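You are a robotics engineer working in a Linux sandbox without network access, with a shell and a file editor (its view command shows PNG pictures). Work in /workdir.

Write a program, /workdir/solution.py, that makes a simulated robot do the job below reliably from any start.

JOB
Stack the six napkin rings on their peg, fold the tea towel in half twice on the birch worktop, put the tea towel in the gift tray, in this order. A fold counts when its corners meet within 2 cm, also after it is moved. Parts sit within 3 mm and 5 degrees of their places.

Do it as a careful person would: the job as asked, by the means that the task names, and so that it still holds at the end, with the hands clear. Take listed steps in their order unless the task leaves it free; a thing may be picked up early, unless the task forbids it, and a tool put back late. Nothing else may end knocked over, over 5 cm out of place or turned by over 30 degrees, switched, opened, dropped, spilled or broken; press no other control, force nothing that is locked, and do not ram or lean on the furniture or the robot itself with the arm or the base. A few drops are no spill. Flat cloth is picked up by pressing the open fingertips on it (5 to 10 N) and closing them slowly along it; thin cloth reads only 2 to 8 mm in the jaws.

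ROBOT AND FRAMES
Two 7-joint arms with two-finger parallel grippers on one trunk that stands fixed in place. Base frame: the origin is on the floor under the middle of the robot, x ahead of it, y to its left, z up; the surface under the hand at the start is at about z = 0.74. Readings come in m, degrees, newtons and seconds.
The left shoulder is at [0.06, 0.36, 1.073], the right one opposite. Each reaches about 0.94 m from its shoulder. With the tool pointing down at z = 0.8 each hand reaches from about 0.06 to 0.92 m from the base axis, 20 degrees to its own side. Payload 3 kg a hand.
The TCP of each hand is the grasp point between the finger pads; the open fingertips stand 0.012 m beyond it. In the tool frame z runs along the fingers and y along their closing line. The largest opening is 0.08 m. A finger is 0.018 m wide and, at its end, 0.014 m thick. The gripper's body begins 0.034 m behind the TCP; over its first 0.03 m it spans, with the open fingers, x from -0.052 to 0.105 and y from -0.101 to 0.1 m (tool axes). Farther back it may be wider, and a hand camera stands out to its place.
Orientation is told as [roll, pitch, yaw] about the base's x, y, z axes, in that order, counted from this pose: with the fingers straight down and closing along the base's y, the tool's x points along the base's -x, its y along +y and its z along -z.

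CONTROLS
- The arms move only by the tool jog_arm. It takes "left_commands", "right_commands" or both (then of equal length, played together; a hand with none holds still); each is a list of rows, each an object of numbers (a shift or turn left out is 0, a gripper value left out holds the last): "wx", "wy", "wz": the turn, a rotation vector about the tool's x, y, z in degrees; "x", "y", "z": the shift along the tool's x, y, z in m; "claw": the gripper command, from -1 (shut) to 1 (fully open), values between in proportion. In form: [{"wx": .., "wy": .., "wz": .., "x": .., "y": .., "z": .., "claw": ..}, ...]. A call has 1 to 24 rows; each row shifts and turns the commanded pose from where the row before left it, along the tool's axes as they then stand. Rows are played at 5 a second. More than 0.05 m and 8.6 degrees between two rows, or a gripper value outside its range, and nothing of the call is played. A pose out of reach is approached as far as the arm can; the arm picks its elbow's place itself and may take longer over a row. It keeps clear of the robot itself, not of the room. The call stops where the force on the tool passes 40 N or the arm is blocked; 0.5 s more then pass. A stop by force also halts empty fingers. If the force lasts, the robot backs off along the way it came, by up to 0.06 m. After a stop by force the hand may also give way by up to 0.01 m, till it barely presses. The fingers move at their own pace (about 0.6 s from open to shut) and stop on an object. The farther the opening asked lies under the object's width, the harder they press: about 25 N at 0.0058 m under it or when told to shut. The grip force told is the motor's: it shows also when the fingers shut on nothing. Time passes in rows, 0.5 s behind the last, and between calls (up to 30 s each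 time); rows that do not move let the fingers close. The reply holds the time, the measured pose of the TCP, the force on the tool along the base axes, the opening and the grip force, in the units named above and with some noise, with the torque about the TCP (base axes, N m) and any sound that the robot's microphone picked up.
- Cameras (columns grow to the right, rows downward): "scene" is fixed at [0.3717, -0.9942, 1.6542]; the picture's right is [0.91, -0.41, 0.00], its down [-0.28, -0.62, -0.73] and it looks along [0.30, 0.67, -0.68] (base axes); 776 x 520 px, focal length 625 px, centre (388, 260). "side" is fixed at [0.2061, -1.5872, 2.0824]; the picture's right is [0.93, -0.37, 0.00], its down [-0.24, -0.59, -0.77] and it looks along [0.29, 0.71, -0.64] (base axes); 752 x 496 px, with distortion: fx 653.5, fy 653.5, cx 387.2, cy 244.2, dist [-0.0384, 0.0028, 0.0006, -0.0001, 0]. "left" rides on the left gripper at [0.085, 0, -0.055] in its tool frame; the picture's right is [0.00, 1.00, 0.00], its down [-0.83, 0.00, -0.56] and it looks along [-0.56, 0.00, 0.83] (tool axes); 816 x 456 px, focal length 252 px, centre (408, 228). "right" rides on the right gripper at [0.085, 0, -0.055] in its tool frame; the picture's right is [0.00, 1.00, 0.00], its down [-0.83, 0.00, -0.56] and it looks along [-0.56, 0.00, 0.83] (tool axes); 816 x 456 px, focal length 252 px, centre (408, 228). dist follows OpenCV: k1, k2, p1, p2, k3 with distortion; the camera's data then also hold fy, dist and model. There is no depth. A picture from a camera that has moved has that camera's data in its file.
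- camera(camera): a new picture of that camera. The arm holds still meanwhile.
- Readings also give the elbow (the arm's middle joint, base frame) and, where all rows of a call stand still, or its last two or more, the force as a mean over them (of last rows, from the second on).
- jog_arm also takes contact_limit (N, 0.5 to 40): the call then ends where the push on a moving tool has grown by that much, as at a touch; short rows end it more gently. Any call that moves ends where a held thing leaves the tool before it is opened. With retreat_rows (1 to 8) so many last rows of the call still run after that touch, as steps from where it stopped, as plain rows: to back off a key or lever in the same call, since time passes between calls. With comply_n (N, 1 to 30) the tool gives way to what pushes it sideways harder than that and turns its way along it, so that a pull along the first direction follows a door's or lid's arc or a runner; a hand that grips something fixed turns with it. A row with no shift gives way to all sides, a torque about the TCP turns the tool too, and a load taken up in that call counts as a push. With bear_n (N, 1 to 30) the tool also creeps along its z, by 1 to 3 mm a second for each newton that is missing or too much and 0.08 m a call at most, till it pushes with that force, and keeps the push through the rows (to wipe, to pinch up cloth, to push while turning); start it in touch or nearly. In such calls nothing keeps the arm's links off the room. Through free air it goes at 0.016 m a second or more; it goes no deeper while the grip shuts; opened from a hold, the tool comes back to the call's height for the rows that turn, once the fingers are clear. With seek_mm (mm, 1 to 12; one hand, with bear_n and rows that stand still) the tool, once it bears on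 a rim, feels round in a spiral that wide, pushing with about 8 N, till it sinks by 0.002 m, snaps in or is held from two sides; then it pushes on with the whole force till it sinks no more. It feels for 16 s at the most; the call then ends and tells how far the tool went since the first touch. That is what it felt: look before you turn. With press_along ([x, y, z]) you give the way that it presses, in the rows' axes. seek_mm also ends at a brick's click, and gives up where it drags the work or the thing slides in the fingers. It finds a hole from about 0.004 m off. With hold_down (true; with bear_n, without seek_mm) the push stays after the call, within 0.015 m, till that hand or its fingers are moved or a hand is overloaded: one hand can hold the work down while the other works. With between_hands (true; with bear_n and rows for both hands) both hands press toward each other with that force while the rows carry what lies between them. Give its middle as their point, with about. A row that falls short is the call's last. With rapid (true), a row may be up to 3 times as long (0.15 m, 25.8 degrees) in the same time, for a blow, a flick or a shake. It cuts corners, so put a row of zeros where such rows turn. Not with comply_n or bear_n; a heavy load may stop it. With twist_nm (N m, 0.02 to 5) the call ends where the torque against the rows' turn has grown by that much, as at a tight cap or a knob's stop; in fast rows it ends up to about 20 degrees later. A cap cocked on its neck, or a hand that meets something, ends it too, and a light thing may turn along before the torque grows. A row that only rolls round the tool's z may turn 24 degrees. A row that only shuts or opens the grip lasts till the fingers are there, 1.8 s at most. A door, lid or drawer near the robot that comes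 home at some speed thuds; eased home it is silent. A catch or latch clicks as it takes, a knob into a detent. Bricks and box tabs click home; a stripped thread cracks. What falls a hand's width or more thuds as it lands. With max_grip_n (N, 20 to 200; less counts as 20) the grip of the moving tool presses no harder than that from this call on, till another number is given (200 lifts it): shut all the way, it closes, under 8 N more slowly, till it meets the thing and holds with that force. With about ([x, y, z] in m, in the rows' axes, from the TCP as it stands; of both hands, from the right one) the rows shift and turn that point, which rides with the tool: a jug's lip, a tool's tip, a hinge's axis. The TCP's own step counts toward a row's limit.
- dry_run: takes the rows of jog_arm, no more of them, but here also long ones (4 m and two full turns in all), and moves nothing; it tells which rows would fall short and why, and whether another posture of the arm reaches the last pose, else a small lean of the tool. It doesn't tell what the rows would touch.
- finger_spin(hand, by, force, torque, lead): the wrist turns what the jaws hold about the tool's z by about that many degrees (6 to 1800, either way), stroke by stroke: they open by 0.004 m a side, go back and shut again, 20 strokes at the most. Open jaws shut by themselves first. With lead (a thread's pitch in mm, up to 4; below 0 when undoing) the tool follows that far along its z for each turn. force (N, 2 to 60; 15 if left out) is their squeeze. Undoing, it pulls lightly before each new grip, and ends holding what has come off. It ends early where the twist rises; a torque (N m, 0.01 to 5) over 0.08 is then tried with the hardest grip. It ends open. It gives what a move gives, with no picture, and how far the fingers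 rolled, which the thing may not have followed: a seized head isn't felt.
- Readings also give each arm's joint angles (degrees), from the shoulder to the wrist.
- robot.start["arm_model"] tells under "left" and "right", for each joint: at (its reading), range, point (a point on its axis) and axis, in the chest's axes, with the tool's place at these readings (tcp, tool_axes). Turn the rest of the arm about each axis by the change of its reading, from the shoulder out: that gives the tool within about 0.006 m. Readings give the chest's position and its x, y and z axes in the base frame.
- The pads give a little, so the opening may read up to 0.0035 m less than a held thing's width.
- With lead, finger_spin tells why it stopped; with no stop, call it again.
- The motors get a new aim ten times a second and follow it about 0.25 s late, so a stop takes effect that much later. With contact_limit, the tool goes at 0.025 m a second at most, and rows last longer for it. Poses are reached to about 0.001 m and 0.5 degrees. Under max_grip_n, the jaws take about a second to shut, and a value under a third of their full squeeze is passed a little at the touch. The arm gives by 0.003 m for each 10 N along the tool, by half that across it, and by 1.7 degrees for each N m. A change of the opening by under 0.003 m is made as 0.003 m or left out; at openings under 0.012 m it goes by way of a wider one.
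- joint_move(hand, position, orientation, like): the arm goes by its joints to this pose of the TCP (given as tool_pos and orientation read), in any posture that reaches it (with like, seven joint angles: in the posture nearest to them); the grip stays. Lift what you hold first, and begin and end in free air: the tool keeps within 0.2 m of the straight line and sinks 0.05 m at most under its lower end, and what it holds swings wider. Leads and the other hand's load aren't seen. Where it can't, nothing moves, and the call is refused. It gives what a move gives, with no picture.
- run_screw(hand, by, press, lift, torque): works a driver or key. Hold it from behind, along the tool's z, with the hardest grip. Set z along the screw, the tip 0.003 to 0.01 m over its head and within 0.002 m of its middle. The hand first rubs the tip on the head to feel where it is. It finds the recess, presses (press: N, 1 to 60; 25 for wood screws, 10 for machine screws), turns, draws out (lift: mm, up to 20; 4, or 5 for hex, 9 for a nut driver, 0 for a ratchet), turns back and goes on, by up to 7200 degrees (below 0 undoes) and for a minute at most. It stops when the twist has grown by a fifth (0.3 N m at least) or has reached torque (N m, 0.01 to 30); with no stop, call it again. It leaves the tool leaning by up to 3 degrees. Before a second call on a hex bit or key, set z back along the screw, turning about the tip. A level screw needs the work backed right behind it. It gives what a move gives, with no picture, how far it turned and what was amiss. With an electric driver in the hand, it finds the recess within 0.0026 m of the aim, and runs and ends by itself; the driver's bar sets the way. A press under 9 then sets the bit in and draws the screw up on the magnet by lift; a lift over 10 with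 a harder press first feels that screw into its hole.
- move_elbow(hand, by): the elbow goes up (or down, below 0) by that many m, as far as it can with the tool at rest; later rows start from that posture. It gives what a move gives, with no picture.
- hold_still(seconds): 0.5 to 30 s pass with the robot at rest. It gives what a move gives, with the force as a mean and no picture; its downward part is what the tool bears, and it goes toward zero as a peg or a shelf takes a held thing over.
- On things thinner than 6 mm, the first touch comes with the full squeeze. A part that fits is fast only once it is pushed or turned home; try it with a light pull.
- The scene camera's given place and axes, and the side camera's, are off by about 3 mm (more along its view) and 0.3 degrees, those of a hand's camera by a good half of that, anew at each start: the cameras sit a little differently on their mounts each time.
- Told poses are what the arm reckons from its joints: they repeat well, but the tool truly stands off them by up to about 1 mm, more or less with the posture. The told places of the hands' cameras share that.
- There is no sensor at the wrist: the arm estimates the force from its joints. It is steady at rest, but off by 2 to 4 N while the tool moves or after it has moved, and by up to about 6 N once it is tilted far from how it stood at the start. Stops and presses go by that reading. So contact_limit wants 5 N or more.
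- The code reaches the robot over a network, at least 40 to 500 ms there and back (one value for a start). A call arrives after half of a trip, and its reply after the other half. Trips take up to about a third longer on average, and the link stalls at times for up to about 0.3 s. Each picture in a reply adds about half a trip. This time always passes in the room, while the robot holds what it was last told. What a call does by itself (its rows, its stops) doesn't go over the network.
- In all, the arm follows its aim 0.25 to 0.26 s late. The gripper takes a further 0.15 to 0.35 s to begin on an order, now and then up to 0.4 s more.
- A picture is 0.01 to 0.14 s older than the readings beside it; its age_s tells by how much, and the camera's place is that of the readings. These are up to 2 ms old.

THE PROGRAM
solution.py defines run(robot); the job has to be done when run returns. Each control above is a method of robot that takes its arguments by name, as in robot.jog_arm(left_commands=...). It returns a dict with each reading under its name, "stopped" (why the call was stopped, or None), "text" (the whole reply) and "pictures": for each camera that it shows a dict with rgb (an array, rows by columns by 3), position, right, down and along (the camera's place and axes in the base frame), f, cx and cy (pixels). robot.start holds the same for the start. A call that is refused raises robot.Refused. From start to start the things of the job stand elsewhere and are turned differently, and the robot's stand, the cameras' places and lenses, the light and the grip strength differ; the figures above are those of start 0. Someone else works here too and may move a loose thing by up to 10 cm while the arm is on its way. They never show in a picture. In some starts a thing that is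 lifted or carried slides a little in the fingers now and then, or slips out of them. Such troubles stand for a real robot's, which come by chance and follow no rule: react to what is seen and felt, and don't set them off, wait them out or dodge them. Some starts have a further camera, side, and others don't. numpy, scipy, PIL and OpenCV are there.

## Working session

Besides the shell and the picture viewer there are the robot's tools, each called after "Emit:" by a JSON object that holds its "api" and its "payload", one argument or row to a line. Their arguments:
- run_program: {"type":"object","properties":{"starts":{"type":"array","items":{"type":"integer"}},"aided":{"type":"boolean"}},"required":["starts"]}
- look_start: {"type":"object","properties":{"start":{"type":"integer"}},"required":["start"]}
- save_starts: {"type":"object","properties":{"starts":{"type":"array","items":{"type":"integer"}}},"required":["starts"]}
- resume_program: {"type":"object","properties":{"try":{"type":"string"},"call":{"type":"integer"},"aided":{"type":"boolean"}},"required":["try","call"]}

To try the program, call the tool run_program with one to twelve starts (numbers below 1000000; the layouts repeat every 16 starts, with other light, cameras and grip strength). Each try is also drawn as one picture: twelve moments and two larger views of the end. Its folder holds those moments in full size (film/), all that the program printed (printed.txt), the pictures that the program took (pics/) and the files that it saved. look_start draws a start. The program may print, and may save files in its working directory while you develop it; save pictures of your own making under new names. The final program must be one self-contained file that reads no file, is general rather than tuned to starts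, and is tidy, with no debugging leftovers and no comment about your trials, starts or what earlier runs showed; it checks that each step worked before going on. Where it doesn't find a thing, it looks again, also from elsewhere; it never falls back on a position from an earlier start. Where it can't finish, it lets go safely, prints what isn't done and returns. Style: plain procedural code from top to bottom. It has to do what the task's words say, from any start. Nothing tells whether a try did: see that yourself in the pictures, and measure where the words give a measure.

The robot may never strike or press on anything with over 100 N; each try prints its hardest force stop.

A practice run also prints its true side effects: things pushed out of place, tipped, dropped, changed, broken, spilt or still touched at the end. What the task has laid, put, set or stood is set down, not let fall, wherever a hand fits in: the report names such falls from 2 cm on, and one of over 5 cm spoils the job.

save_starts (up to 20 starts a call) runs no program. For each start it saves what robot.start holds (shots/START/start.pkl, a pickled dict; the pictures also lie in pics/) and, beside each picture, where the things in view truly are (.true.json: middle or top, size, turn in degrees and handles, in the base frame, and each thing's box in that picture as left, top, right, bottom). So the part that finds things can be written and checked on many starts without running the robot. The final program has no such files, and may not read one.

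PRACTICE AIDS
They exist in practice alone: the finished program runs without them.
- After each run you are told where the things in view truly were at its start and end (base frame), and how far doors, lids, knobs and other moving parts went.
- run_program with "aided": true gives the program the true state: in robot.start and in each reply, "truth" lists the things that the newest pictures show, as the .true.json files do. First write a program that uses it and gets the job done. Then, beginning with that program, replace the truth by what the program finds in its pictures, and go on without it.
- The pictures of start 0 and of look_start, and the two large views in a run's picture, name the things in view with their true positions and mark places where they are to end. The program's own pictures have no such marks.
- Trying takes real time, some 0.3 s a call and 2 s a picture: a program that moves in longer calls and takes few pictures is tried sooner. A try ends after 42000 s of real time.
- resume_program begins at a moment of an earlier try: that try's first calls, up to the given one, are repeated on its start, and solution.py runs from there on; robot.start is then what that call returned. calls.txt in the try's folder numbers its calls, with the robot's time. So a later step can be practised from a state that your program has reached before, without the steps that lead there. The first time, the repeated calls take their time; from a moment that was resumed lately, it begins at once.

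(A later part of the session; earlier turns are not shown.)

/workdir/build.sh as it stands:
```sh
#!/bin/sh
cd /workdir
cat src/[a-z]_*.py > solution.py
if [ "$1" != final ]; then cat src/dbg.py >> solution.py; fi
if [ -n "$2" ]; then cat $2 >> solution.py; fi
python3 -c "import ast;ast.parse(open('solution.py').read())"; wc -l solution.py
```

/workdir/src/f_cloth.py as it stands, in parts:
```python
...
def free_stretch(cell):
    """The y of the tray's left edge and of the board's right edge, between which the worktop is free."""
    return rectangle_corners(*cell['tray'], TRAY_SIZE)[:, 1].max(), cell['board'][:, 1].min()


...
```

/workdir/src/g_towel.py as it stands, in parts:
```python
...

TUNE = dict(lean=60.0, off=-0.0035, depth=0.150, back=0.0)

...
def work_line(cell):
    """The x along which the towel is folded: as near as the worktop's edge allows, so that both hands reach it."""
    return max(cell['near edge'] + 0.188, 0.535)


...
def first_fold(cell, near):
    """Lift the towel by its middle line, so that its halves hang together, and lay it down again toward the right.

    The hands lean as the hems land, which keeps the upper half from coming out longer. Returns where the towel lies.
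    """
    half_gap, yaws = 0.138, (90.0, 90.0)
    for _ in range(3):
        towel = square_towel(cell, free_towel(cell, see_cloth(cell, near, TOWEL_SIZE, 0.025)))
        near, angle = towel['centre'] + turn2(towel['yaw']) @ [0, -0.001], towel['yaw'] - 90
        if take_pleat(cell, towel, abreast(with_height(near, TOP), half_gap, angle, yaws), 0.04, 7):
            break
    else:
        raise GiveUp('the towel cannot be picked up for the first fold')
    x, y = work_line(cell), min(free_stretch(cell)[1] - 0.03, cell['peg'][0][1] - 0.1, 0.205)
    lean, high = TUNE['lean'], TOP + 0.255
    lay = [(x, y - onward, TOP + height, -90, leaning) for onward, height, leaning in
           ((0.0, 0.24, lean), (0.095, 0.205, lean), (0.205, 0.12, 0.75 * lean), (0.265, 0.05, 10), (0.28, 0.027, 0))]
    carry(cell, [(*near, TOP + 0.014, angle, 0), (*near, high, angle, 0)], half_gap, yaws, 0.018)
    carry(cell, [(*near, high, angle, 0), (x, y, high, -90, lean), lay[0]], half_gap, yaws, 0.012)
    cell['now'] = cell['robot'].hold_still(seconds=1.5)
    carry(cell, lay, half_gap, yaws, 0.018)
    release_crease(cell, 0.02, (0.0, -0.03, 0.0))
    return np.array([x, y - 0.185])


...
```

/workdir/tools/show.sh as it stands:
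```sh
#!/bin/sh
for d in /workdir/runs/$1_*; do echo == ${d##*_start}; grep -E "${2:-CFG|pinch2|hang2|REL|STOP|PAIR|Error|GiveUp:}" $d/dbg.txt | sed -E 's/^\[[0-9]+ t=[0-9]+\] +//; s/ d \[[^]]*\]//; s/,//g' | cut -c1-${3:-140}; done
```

```bash
cd /workdir && cat src/b_vision.py; ls runs | tail -15; ls exp tools
```

```text
# ---------------------------------------------------------------- pictures

def colour_maps(log_rgb, reference):
    """Redness, paleness (bluer than the reference) and lightness, all zero for the reference."""
    r, g, b = np.moveaxis(log_rgb - reference, -1, 0)
    return (r - g) + 0.7 * (b - g), (b - g) - 0.7 * (r - g), g


def make_view(picture):
    """A hand camera's picture with colour maps that are balanced on the birch of the worktop."""
    view = dict(picture)
    log_rgb = np.log(cv2.GaussianBlur(picture['rgb'].astype(np.float32), (0, 0), 0.8) + 8.0)
    palm = np.median(log_rgb[-8:, 200:-200].reshape(-1, 3), axis=0)
    coarse = log_rgb[:PALM_ROW:4, ::4].reshape(-1, 3)
    red, pale, light = colour_maps(coarse, palm)
    birch = (np.abs(red + 0.07) < 0.1) & (pale < -0.16) & (light > -0.3)
    reference = np.median(coarse[birch], axis=0) if birch.sum() > 100 else palm + [0.25, 0.16, -0.06]
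    view['red'], view['pale'], view['light'] = colour_maps(log_rgb, reference.astype(np.float32))
    return view


def mount_error(picture):
    """How far a hand camera sits off its told place, in its own axes, from where it sees the open pads."""
    grey = cv2.GaussianBlur(picture['rgb'].astype(np.float32).max(axis=2), (0, 0), 0.7)
    middle = np.array([picture['cx'], picture['cy']])
    pads = []
    for side in (-1, 1):
        u, v = np.round(middle + picture['f'] * PAD_SEEN[:2] * [side, 1] / PAD_SEEN[2]).astype(int)
        window = grey[v - 55:v + 55, u - 50:u + 50]
        black = np.median(window[45:65, 42:58])
        finger = np.median(grey[v + 25:v + 35, u + side * 38 - 4:u + side * 38 + 4])
        dark = cv2.morphologyEx((window < black + 0.4 * (finger - black)).astype(np.uint8), cv2.MORPH_OPEN,
                                cv2.getStructuringElement(cv2.MORPH_ELLIPSE, (11, 11)))
        labels = ndimage.label(dark)[0]
        blob = ndimage.binary_fill_holes(labels == labels[55, 50])
        if not (dark[55, 50] and 1700 < blob.sum() < 3000):
            return None
        pads.append(np.array(ndimage.center_of_mass(blob))[::-1] + [u - 49.5, v - 54.5] - middle)
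    scale = 2 * PAD_SEEN[0] / (pads[1][0] - pads[0][0])
    return PAD_SEEN * [0, 1, 1] - scale * np.array([*(pads[0] + pads[1]) / 2, picture['f']])


def project(view, points):
    """Pixel places of points; those behind the camera land far outside the picture."""
    rays = np.asarray(points, float) - view['position']
    depth = np.maximum(rays @ view['along'], 1e-4)
    x, y = rays @ view['right'] / depth, rays @ view['down'] / depth
    if 'dist' in view:
        k1, k2, p1, p2, k3 = view['dist']
        r2 = np.minimum(x * x + y * y, 4.0)
        radial = 1 + r2 * (k1 + r2 * (k2 + r2 * k3))
        x, y = (x * radial + 2 * p1 * x * y + p2 * (r2 + 2 * x * x),
                y * radial + 2 * p2 * x * y + p1 * (r2 + 2 * y * y))
    return np.stack([view['cx'] + view['f'] * x, view['cy'] + view.get('fy', view['f']) * y], axis=-1) - 0.5


def sample(image, pixels):
    return ndimage.map_coordinates(image, [pixels[..., 1], pixels[..., 0]], order=1, mode='nearest')


def in_sight(view, pixels):
    """Which pixels lie in the picture and are not hidden by the camera's own hand."""
    u, v = pixels[..., 0], pixels[..., 1]
    aside = np.abs(u - view['cx'])
    pad = 2600 * view['opening'] / 2
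    finger = (v > 288) & (aside > pad - 18 + 0.4 * np.maximum(v - 365, 0)) & (aside < pad + 48 + 1.1 * (v - 288))
    return (u > 2) & (u < view['rgb'].shape[1] - 3) & (v > 2) & (v < PALM_ROW) & ~finger


def plane_grid(low, high, step, z):
    xs, ys = np.arange(low[0], high[0], step), np.arange(low[1], high[1], step)
    return with_height(np.stack(np.meshgrid(xs, ys, indexing='ij'), axis=-1), z)


def top_view(view, grid, *names):
    """The named maps at the places of a grid, and which places the camera sees."""
    pixels = project(view, grid)
    return [sample(view[name], pixels) for name in names] + [in_sight(view, pixels)]


# ---------------------------------------------------------------- fitting turned bodies

def outline(view, centre, axis, circles):
    """Points on a turned body's outline as seen in a view, and points just off the body beside them."""
    frame = swing(UP, axis)
    eye = (view['position'] - centre) @ frame
    angles = np.radians(np.arange(0, 360, 6))
    spokes = np.stack([np.cos(angles), np.sin(angles)], axis=-1)
    points, beside = [], []
    for radius, height, side in circles:
        others = circles[circles[:, 2] == side]
        stretch = (others[:, 1] - eye[2]) / (height - eye[2])
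        crossing = eye[:2] + stretch[:, None, None] * (radius * spokes - eye[:2])
        margin = side * (np.linalg.norm(crossing, axis=-1) - others[:, :1])
        free = spokes[(margin > -1e-6).all(axis=0)]
        points.append(with_height(radius * free, height))
        beside.append(np.stack([with_height(free * side, 0.0), with_height(free[:, ::-1] * [-1, 1], 0.0)], axis=1))
    return np.concatenate(points) @ frame.T, np.concatenate(beside) @ frame.T


def outline_pixels(view, centre, offsets, directions):
    """Pixel places of outline points and the outward normals there."""
    pixels = project(view, centre + offsets)
    outward, along = (project(view, centre + offsets + 1e-4 * directions[:, k]) - pixels for k in (0, 1))
    normals = unit(along[:, ::-1] * [-1, 1] + 1e-12)
    return pixels, normals * np.sign((normals * outward).sum(axis=1, keepdims=True))


def ring_edge(view, inner, outer):
    return np.maximum(np.minimum(sample(view['red'], inner), 0.5) - np.minimum(sample(view['red'], outer), 0.5), 0) / 0.15


def peg_edge(view, inner, outer):
    light = sample(view['light'], inner) - sample(view['light'], outer)
    pale = sample(view['pale'], inner) - sample(view['pale'], outer)
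    return np.hypot(light, 2.0 * np.minimum(pale, 0)) / 0.1


def fit_body(views, circles, edge, centre, axis, slack, tilt_slack, reach):
    """Fit a turned body's outline to the edges in some views.

    The fit starts from centre and axis and is held to them within slack (per axis) and tilt_slack;
    reach is how far off the start may be. Returns centre, axis and the share of the outline found.
    """
    start, start_axis = np.array(centre, float), np.array(axis, float)
    centre, axis, swell = start.copy(), start_axis.copy(), 0.0
    hold = 1.0 / np.array([*slack, *np.radians([tilt_slack] * 2), 0.5])
    found = 0.0
    for shrink in (1.0, 1.0, 0.7, 0.7, 0.5, 0.35, 0.25, 0.2, 0.15, 0.1, 0.1):
        frame = swing(UP, axis)
        rows, gaps, hits = [np.diag(hold)], [hold * [*(start - centre), *(start_axis @ frame[:, :2]), -swell]], []
        for view in views:
            offsets, directions = outline(view, centre, axis, circles)
            pixels, normals = outline_pixels(view, centre, offsets, directions)
            usable = in_sight(view, pixels)
            if usable.sum() < 10:
                continue
            offsets, pixels, normals = offsets[usable], pixels[usable], normals[usable]
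            spread = max(1.2, shrink * reach * view['f'] / ((centre - view['position']) @ view['along']))
            steps = np.linspace(-2.5, 2.5, 51) * spread
            line = pixels[:, None] + (swell + steps)[None, :, None] * normals[:, None]
            strength = edge(view, line - normals[:, None], line + normals[:, None])
            best = np.argmax(strength * np.exp(-0.5 * (steps / (1.5 * spread)) ** 2), axis=1)
            gap, sure = steps[best], np.minimum(strength[np.arange(len(best)), best], 1.0)
            moves = [np.broadcast_to(e, offsets.shape) for e in np.eye(3)]
            moves += [np.cross(np.cross(axis, frame[:, k]), offsets) for k in (0, 1)]
            slopes = [((project(view, centre + offsets + 1e-4 * m) - pixels) * normals).sum(axis=1) / 1e-4 for m in moves]
            weight = 0.5 * sure / np.sqrt(spread * (1 + (gap / (0.6 * spread)) ** 2))
            rows.append(np.stack(slopes + [np.ones(len(gap))], axis=1) * weight[:, None])
            gaps.append(gap * weight)
            hits.append((sure > 0.5) & (np.abs(gap) < 1.5))
        if not hits:
            return centre, axis, 0.0
        step = np.linalg.lstsq(np.concatenate(rows), np.concatenate(gaps), rcond=None)[0]
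        centre, axis, swell = centre + step[:3], unit(axis + frame[:, :2] @ step[3:5]), swell + step[5]
        found = np.concatenate(hits).mean()
    return centre, axis, found


# ---------------------------------------------------------------- finding rings and peg

def peaks(score, grid, spacing, floor, count):
    """The places of the highest local peaks of a score."""
    is_peak = (score == ndimage.maximum_filter(score, spacing)) & (score > floor)
    order = np.argsort(-score[is_peak])[:count]
    return grid[is_peak][order]


def fit_lying_ring(views, place, axes, reach=0.003):
    """The best fit of a ring near a place on the worktop, tried from several first tilts."""
    fits = [fit_body(views, RING, ring_edge, with_height(place, TOP + 0.017), axis, (0.02, 0.02, 0.003), 25, reach)
            for axis in axes]
    return max(fits, key=lambda fit: fit[2])


def find_rings(views, low, high):
    """Centre, axis and quality of the rings that lie between two corners, the surest first."""
    step = 0.002
    grid = plane_grid(low, high, step, TOP + 0.018)
    radius = np.hypot(*np.mgrid[-19:20, -19:20]) * step
    band, around = (radius > 0.016) & (radius < 0.025), (radius > 0.031) & (radius < 0.038)
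    score = np.zeros(grid.shape[:2])
    for view in views:
        red, seen = top_view(view, grid, 'red')
        red = np.clip(red / 0.45, 0, 1) * seen
        score = np.maximum(score, cv2.filter2D(red, -1, band / band.sum() - 0.7 * around / around.sum()))
    tilts = [UP] + [unit(np.array([x, y, 2.7])) for x, y in ((1, 0), (-1, 0), (0, 1), (0, -1))]
    fits = [fit_lying_ring(views, place, tilts) for place in peaks(score, grid, 15, 0.3, 12)]
    rings = []
    for ring in sorted(fits, key=lambda fit: -fit[2]):
        if ring[2] > 0.5 and all(np.linalg.norm(ring[0] - other[0]) > 0.03 for other in rings):
            rings.append(ring)
    return rings


def fit_held_ring(view, centre, axis, hand_axes):
    """The ring between the fingers; if it is not where it is expected, where it may have slid to."""
    best = fit_body([view], RING, ring_edge, centre, axis, (0.005, 0.005, 0.005), 15, 0.002)
    for ahead, aside, tilt in itertools.product((0.0, 0.007), (0.0, -0.007, 0.007), (0, -25, 25)):
        if best[2] > 0.8:
            break
        turn = Rotation.from_rotvec(tilt * hand_axes[:, 1], degrees=True)
        fit = fit_body([view], RING, ring_edge, centre + hand_axes @ [aside, 0, ahead], turn.apply(axis),
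                       (0.005, 0.005, 0.005), 15, 0.002)
        best = max(best, fit, key=lambda one: one[2])
    return best


def peg_places(view, low, high, stacked):
    """Places between two corners at which the peg's outline matches the picture, the best first."""
    grid = plane_grid(low, high, 0.003, BOARD_TOP)
    toward = unit(view['position'][:2] - grid[..., :2])
    across = toward[..., ::-1] * [-1, 1]
    spots = [(FOOT_RADIUS, 0.0, a) for a in (-60, -30, 0, 30, 60)] + [(FOOT_RADIUS, 0.012, a) for a in (-120, -90, 90, 120)]
    spots += [(SHAFT_RADIUS, h, a) for h in (0.07, 0.085, 0.1, 0.112, 0.124) for a in (-90, 90)
              if h > FOOT_HEIGHT + stacked * RING_HEIGHT] + [(0.0125, 0.134, a) for a in (140, 180, 220)]
    score = np.zeros(grid.shape[:2])
    for radius, height, angle in spots:
        spoke = with_height(np.cos(np.radians(angle)) * toward + np.sin(np.radians(angle)) * across, 0.0)
        inner, outer = (project(view, grid + (radius + d) * spoke + height * UP) for d in (-0.003, 0.003))
        wooden = (sample(view['pale'], inner) < 0.12) & (sample(view['red'], inner) < 0.2)
        score += np.minimum(peg_edge(view, inner, outer) / 1.5, 1.0) * wooden * in_sight(view, inner)
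    return peaks(score / len(spots), grid, 9, 0.3, 4)


def fit_peg(views, foot, axis, stacked, reach):
    """Foot, axis and quality of the peg with some rings already on it."""
    bare = (PEG[:, 0] == FOOT_RADIUS) | (PEG[:, 1] > FOOT_HEIGHT + stacked * RING_HEIGHT)
    return fit_body(views, PEG[bare], peg_edge, with_height(foot, BOARD_TOP), axis, (0.02, 0.02, 0.0015), 1.5, reach)


def find_peg(views, low, high, stacked):
    """Foot and axis of the peg, or None."""
    fits = [fit_peg(views, place, UP, stacked, 0.003) for view in views for place in peg_places(view, low, high, stacked)]
    best = max(fits, key=lambda fit: fit[2], default=None)
    return best[:2] if best and best[2] > 0.7 else None


def count_stacked(view, peg):
    """How many rings sit on the peg: the levels, from the foot up, at which the shaft is hidden by red."""
    foot, axis = peg
    toward = unit(view['position'][:2] - foot[:2])
    spokes = with_height([turn2(angle) @ toward for angle in range(-60, 61, 10)], 0.0)
    for level in range(RING_COUNT):
        heights = FOOT_HEIGHT + RING_HEIGHT * (level + np.array([0.45, 0.6, 0.75]))
        pixels = project(view, foot + SHAFT_RADIUS * spokes + heights[:, None, None] * axis)
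        if np.mean(sample(view['red'], pixels) > 0.2) < 0.5:
            return level
    return RING_COUNT


025_start638
025_start650
025_start654
025_start666
025_start670
026_start800
026_start801
026_start802
026_start803
026_start804
026_start807
026_start808
026_start811
026_start812
026_start815
exp:
base.py
e1.py
e10.py
e11.py
e12.py
e13.py
e2.py
e3.py
e4.py
e5.py
e6.py
e7.py
e8.py
e9.py
h.py
k.py
k2.py
x1.py
x2.py
x3.py
x4.py
x5.py
x6.py
x7.py
x8.py
x9.py

tools:
armsim.py
chk.py
col.py
data.py
elb.py
ik.py
lay.py
layouts.pkl
mont.py
p5.py
post.py
show.sh
summ.py
t2.py
t3.py
t4.py
t5.py
t6.py
t7.py
t8.py
t_flat.py
t_flat2.py
t_ring.py
t_towel.py
top.py
tv.py
v.py
```

```bash
cd /workdir && cat exp/x9.py; echo ------; cat tools/armsim.py tools/post.py; tools/show.sh 026 "STOP|PAIR|pinch|REL|grip|Not done" 150 | head -120
```

```text
def corners_txt(cell, tag, heading):
    snap(cell); t = truth('tea towel')
    if not t: return
    C = np.array(t[0]['own_corners']); q = (C[:, :2] - hand_pose(cell, 'right')[:2]) @ turn2(heading) * 1000
    say('  ', tag, 'across', np.round(q[:, 0]).astype(int).tolist(), 'along', np.round(q[:, 1]).astype(int).tolist(), 'z', np.round(C[:, 2] * 1000 - 740).astype(int).tolist(), 'w', mm(opening(cell, 'right')))
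def one_fold(cell, middle, angle, end, A, length, w, force):
    """the right hand alone; angle is the direction across the crease"""
    travel(cell, {'left': [pose((0.45, 0.33, LOOK_HEIGHT))]})
    place = {'right': pose(with_height(middle, TOP), angle + 90)}
    hover(cell, place, w); pinch(cell, place, force); corners_txt(cell, 'pinch2', angle)
    top = TOP + length + .025; d = turn2(A)[:, 0]
    def st(back, z): return pose((*(end - back * d), z), A + 90)
    move(cell, {'right': [at_height(place['right'], top)]}, step=.015)
    move(cell, {'right': [st(length * 1.25 + .03, top)]}, step=.013)
    cell['now'] = cell['robot'].hold_still(seconds=1.0); corners_txt(cell, 'hang2', A); snap(cell, 'left')
    move(cell, {'right': [st(length * .85, TOP + length * .85), st(.04, .80), st(0, .765)]}, step=.016)
    set_opening(cell, ['right'], .035)
    move(cell, {'right': [st(-.035, .77), st(-.035, .8)]}, step=.015); rel(cell, 'free', A)
    return end - length * .42 * d
def long_fold(cell, towel, w, off, half=.15):
    C = towel['corners']; Y = (90., -90.)
    across = unit(C[2] + C[1] - C[3] - C[0]); angle = np.degrees(np.arctan2(*across[::-1]))
    middle = C.mean(0) + off * across
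    places = abreast(with_height(middle, TOP), half, angle, Y)
    hover(cell, places, w); pinch(cell, places, 8); stage(cell, 'pinch1')
    end = np.array([0.66, middle[1]])
    def st(back, z): return (end[0] - back, end[1], z, 0)
    carry(cell, [(*middle, TOP + .014, angle), (*middle, .93, angle)], half, Y, .015)
    carry(cell, [(*middle, .93, angle), st(.25, .93)], half, Y, .013)
    cell['now'] = cell['robot'].hold_still(seconds=1.0); stage(cell, 'hang1')
    carry(cell, [st(.25, .93), st(.15, .88), st(.04, .80), st(0, .765)], half, Y, .016)
    set_opening(cell, HANDS, 0.035)
    carry(cell, [st(0, .765), st(-.035, .77), st(-.035, .8)], half, Y, .015); stage(cell, 'PAIR')
    return end - [.07, 0]
def exp(cell):
    k = (START - 586) // 16 * 2 + (START % 16 == 14); mode = 'ABC'[k % 3]; j = k // 3
    t = [(0, .002, .04, 1), (0, .005, .045, 1), (0, 0.0, .035, 1), (0, .008, .04, 1)][j]
    say('CFG', mode, j, t)
    towel = flat(cell)
    if mode == 'C':
        near = long_fold(cell, towel, (.08, .06)[j % 2], 0.0)
        towel = see_towel(cell, near, np.array([.168, .46]), range(-45, 46, 3)); C = towel['corners']
        d = unit(C[0] - C[3]); angle = np.degrees(np.arctan2(*d[::-1]))
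        one_fold(cell, (C[0] + C[3]) / 2 + turn2(angle) @ [0, .082], angle, np.array([.56, -.075]), -90, .22, (.05, .07)[j // 2], 10)
        look_down(cell, np.array([.56, .03])); return
    fold1(cell, towel, lean=45)
    towel = see_towel(cell, np.array([.535, .02]), HALF_SIZE, range(-45, 46, 3))
    if mode == 'A': near = fold2(cell, towel, -.003, -.003, .027)
    else:
        C = towel['corners']; angle = np.degrees(np.arctan2(*(C[2] - C[3])[::-1]))
        middle = (C[2] + C[3]) / 2 + turn2(angle) @ [-.003, -.112]
        near = one_fold(cell, middle, angle, np.array([.68, middle[1]]), 0, .165, .08, 10)
    packet = see_towel(cell, near, PACKET_SIZE, range(-45, 46, 3))
    travel(cell, {'left': [pose((0.5, 0.33, LOOK_HEIGHT))]})
    transfer2(cell, packet, *t)
go(exp)
------
import pickle,sys,numpy as np
from scipy.spatial.transform import Rotation as R
st=pickle.load(open('/workdir/shots/0/start.pkl','rb'))
MOD={h:{k:np.array(v,float) for k,v in st['arm_model'][h].items() if k!='slides'} for h in('left','right')}
C=np.array([0,0,1.073])
def rot(a,t):
    K=np.array([[0,-a[2],a[1]],[a[2],0,-a[0]],[-a[1],a[0],0]]); return np.eye(3)+np.sin(t)*K+(1-np.cos(t))*K@K
def fk(q,h='left'):
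    M=MOD[h]; A=np.eye(3); t=np.zeros(3); P=[];X=[]
    for i in range(7):
        a=M['axis'][i]/np.linalg.norm(M['axis'][i]); p=M['point'][i]
        P.append(A@p+t+C); X.append(A@a)
        Q=rot(a,np.radians(q[i]-M['at'][i])); t=A@(p-Q@p)+t; A=A@Q
    tcp=A@M['tcp']+t+C; P=np.array(P);X=np.array(X)
    J=np.vstack([np.cross(X,tcp-P).T,X.T])
    return tcp,A@M['tool_axes'].T,P,J,X
FD=np.diag([-1.,1,-1])
def tool(r,h): return np.array(r[h+'_tool_pos']),R.from_euler('xyz',r[h+'_orientation'],degrees=True).as_matrix()@FD
def follow(q,p1,A1,h='left',n=None,W=None):
    q=np.array(q,float); p0,A0=fk(q,h)[:2]; rv=R.from_matrix(A1@A0.T).as_rotvec()
    n=n or int(max(np.linalg.norm(p1-p0)/.008,np.linalg.norm(rv)/.03))+2
    W=np.ones(7) if W is None else W
    Q=[]
    for s in list(np.linspace(0,1,n+1)[1:])+[1,1]:
        p,A,P,J,X=fk(q,h)
        e=np.r_[p0+s*(p1-p0)-p,R.from_matrix(R.from_rotvec(s*rv).as_matrix()@A0@A.T).as_rotvec()]
        JW=J*W
        q=q+np.degrees(W*(JW.T@np.linalg.solve(JW@JW.T+1e-6*np.eye(6),e))); Q.append(q)
    return q,np.array(Q)
if __name__=='__main__':
    np.set_printoptions(suppress=True,precision=2,linewidth=200)
    L=pickle.load(open(f'/workdir/runs/{sys.argv[1]}/log.pkl','rb')); h='left'; last=None
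    for n,name,kw,r in L[:int(sys.argv[2])]:
        if h+'_tool_pos' not in r: continue
        if last is not None and name=='jog_arm' and np.abs(np.array(r[h+'_joint angles'])-last[h+'_joint angles']).max()>10:
            q,Q=follow(last[h+'_joint angles'],*tool(r,h))
            print(n,np.round(r[h+'_tool_pos'],2),np.round(r[h+'_orientation']),'true',np.round(r[h+'_joint angles']),'sim',np.round(q),'Ey %.3f %.3f'%(r[h+'_elbow'][1],fk(q)[2][3][1]))
        last=r
import sys; sys.path.insert(0,'/workdir/tools')
from data import *
from armsim import fk,MOD
from scipy.spatial.transform import Rotation as R
from scipy.optimize import least_squares
LAY=pickle.load(open('/workdir/tools/layouts.pkl','rb'))
def step_to(q,p,h='left'):
    A1=S.axes_of(p)
    for _ in range(1):
        t,A,P,J,X=fk(q,h); D=A1@A.T
        e=np.r_[p[:3]-t,.5*np.array([D[2,1]-D[1,2],D[0,2]-D[2,0],D[1,0]-D[0,1]])]
        q=q+np.degrees(J.T@np.linalg.solve(J@J.T+1e-5*np.eye(6),e))
    return q,P,X
def go(q,a,path,h='left'):
    """returns q, list of (q,P,X)"""
    out=[]
    for b in path:
        n=int(max(np.linalg.norm((b-a)[:3])/.012,np.linalg.norm((b-a)[3:])/3))+2
        for p in list(np.linspace(a,b,n)[1:])+[b]:
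            q,P,X=step_to(q,p,h); out.append((q,P,X))
        a=b
    return q,out
def solve(p,ey,q0,h='left'):
    def f(q):
        t,A,P,J,X=fk(q,h); return [*(t-p[:3]),*R.from_matrix(A.T@S.axes_of(p)).as_rotvec(),P[3][1]-ey]
    return least_squares(f,q0).x
RANGE=MOD['left']['range']
def stats(out):
    Q=np.array([o[0] for o in out]); E=np.array([o[1][3] for o in out])
    return E[:,1].max(),E[:,1].min(),np.minimum(Q-RANGE[:,0],RANGE[:,1]-Q).min(0)
def scenarios(rng,k=2):
    for s,L in LAY.items():
        for rep in range(k):
            rings=[]
            for c,t in L['rings'][:6]:
                a=rng.uniform(0,2*np.pi); t=np.radians(abs(t+rng.normal()*6))
                rings.append((np.array(c)+np.r_[rng.normal(size=2)*.01,0],np.array([np.sin(t)*np.cos(a),np.sin(t)*np.sin(a),np.cos(t)]),1))
            cell={'peg':(np.r_[L['peg'][:2],S.BOARD_TOP],S.UP),'rings':rings,'stacked':0,'edges':[L['near'],L['wall']-.008]}
            while cell['rings']:
                ring=min(cell['rings'],key=lambda one:np.linalg.norm(one[0]-cell['peg'][0]))
                g=S.ring_grasps(cell,ring)[0]
                held=((ring[0]-g[:3])@S.axes_of(g)*[1,0,1],ring[1]@S.axes_of(g))
                yield s,L['wall'],g,S.over_peg(cell),S.threading_pose(cell,held,.175),S.threading_pose(cell,held,.1)
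                cell['rings']=[r for r in cell['rings'] if r is not ring]; cell['stacked']+=1
if __name__=='__main__':
    SC=list(scenarios(np.random.default_rng(0))); pickle.dump(SC,open('/tmp/sc.pkl','wb')); print(len(SC))
== 800
STOP jog_arm {'contact_limit': 8} stopped in row 3 (left hand): the force on the tool changed by as much as was asked; the commanded pose now lies on 
STOP jog_arm {} stopped in row 7 (left hand): the arm was blocked (forearm on something outside); the commanded pose is now the measured one [0.4388 0
STOP jog_arm {} stopped in row 2 (left hand): the arm was blocked; the commanded pose is now the measured one [0.4369 0.3357 0.9491] [0.9 0.4 -1.4] [0
STOP jog_arm {} stopped in row 2 (left hand): the arm was blocked (forearm on something outside); the commanded pose is now the measured one [0.4243 0
== 801
STOP jog_arm {} stopped in row 12 (left hand): the arm was blocked (forearm on something outside); the commanded pose is now the measured one [0.5694 
pinch1 across [-211 -213 208 208] along [34 -304 -305 32] z [1 1 1 1] w [2.2 2.2]
== 802
STOP jog_arm {} stopped in row 6 (left hand): the arm was blocked (forearm on something outside); the commanded pose is now the measured one [0.4969 0
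STOP jog_arm {} stopped in row 6 (left hand): the arm was blocked (forearm on something outside); the commanded pose is now the measured one [0.4965 0
STOP jog_arm {} stopped in row 4 (left hand): the arm was blocked (forearm on something outside); the commanded pose is now the measured one [0.3633 0
STOP jog_arm {'contact_limit': 8} stopped in row 2 (left hand): the arm was blocked (forearm on something outside); the commanded pose is now the meas
STOP jog_arm {'contact_limit': 6} stopped in row 7 (left hand): the force on the tool changed by as much as was asked; the commanded pose now lies on 
STOP jog_arm {} stopped in row 2 (left hand): the arm was blocked (forearm on something outside); the commanded pose is now the measured one [0.5251 0
STOP jog_arm {} stopped in row 1 (left hand): the arm was blocked (forearm on something outside); the commanded pose is now the measured one [0.5238 0
== 803
STOP jog_arm {} stopped in row 4 (left hand): the held thing left the tool; the commanded pose is now the measured one [0.5725 0.2338 0.8534] [-0.4 1.
STOP jog_arm {'contact_limit': 8} stopped in row 2 (left hand): the force on the tool changed by as much as was asked; the commanded pose now lies on 
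STOP jog_arm {} stopped in row 4 (left hand): the held thing left the tool; the commanded pose is now the measured one [0.4243 0.3227 0.8485] [-2.6 3.
STOP jog_arm {} stopped in row 6 (left hand): the arm was blocked; the commanded pose is now the measured one [0.4682 0.4112 0.9494] [-2.9 2.2 -0.5] [
STOP jog_arm {} stopped in row 3 (left hand): the arm was blocked; the commanded pose is now the measured one [0.4389 0.3994 0.9646] [-0.6 0.9 -0.3] [
STOP jog_arm {} stopped in row 2 (left hand): the arm was blocked (forearm on something outside); the commanded pose is now the measured one [0.4349 0
== 804
STOP jog_arm {} stopped in row 5 (left hand): the held thing left the tool; the commanded pose is now the measured one [0.4564 0.3962 0.8884] [-0.1 0.
STOP jog_arm {} stopped in row 7 (left hand): the held thing left the tool; the commanded pose is now the measured one [0.4056 0.2589 0.9471] [0.3 0.8
STOP jog_arm {'contact_limit': 8} stopped in row 2 (left hand): the force on the tool changed by as much as was asked; the commanded pose now lies on 
STOP jog_arm {} stopped in row 3 (left hand): the held thing left the tool; the commanded pose is now the measured one [0.3962 0.2838 0.8202] [0.0 -1.
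STOP jog_arm {'contact_limit': 8} stopped in row 3 (left hand): the force on the tool changed by as much as was asked; the commanded pose now lies on 
pinch1 across [-210 -212 212 210] along [33 -304 -305 32] z [1 1 1 1] w [2.1 2.1]
PAIR c0-c3 [1 -2] c1-c2 [3 -6]
STOP jog_arm {} stopped in row 13 (left hand): the arm was blocked (forearm on something outside); the commanded pose is now the measured one [0.473 0
STOP jog_arm {} stopped in row 1 (left hand): the arm was blocked (forearm on something outside); the commanded pose is now the measured one [0.4612 0
== 807
STOP jog_arm {} stopped in row 10 (left hand): the arm was blocked (forearm on something outside); the commanded pose is now the measured one [0.5758 
pinch1 across [-209 -213 211 209] along [33 -303 -307 31] z [1 1 1 1] w [2.2 2.2]
== 808
== 811
STOP jog_arm {} stopped in row 3 (left hand): the arm was blocked; the commanded pose is now the measured one [0.3876 0.394 0.7853] [-0.8 -0.5 1.9] [0
STOP jog_arm {'contact_limit': 8} stopped in row 2 (left hand): the arm was blocked; the commanded pose is now the measured one [0.3881 0.3816 0.7829]
STOP jog_arm {} stopped in row 3 (left hand): the arm was blocked (forearm on something outside); the commanded pose is now the measured one [0.3879 0
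STOP jog_arm {'contact_limit': 8} stopped in row 2 (left hand): the arm was blocked; the commanded pose is now the measured one [0.3885 0.3858 0.8007]
pinch1 across [-211 -210 209 209] along [31 -306 -308 30] z [1 1 1 1] w [2.1 2.1]
== 812
STOP jog_arm {} stopped in row 4 (left hand): the held thing left the tool; the commanded pose is now the measured one [0.4579 0.4191 0.8542] [0.9 0.1
pinch1 across [-215 -216 207 208] along [33 -304 -308 29] z [1 1 1 1] w [2.2 2.1]
PAIR c0-c3 [2 -4] c1-c2 [3 -6]
pinch2 across [136 -125 -130 138] along [26 27 32 27] z [3 3 1 1] w [6.9 10.9]
REL free long [-7 -5 5 6] side [4 -1 -2 0] max 14 top 21
grip True 8.1
REL end long [4 -20 5 11] side [7 -7 -1 1] max 32 top 33
== 815
STOP jog_arm {} stopped in row 3 (left hand): the arm was blocked; the commanded pose is now the measured one [0.4292 0.3776 0.7891] [-0.1 0.3 0.4] [0
STOP jog_arm {'contact_limit': 8} stopped in row 2 (left hand): the arm was blocked (forearm on something outside); the commanded pose is now the meas
pinch1 across [-214 -214 208 208] along [32 -305 -308 29] z [1 1 1 1] w [2.3 2.0]
STOP jog_arm {} stopped in row 1 (left hand): the arm was blocked (arm near the other arm); the commanded pose is now the measured one [0.6737 0.0287 
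```

```bash
cd /workdir && python3 - <<'E'
p='src/g_towel.py'; s=open(p).read()
s=s.replace("TUNE = dict(lean=60.0, off=-0.0035, depth=0.150, back=0.0)","TUNE = dict(lean=60.0, off=-0.003, depth=0.156, back=0.0)")
s=s.replace("x, y = work_line(cell), min(free_stretch(cell)[1] - 0.03, cell['peg'][0][1] - 0.1, 0.205)","x, y = work_line(cell), min(free_stretch(cell)[1], cell['peg'][0][1] - 0.09, 0.21)")
s=s.replace("(0.205, 0.12, 0.75 * lean), (0.265, 0.05, 10), (0.28, 0.027, 0))]","(0.205, 0.12, 20), (0.265, 0.05, 0), (0.28, 0.027, 0))]")
open(p,'w').write(s)
E
./build.sh
```

```text
1399 solution.py
```

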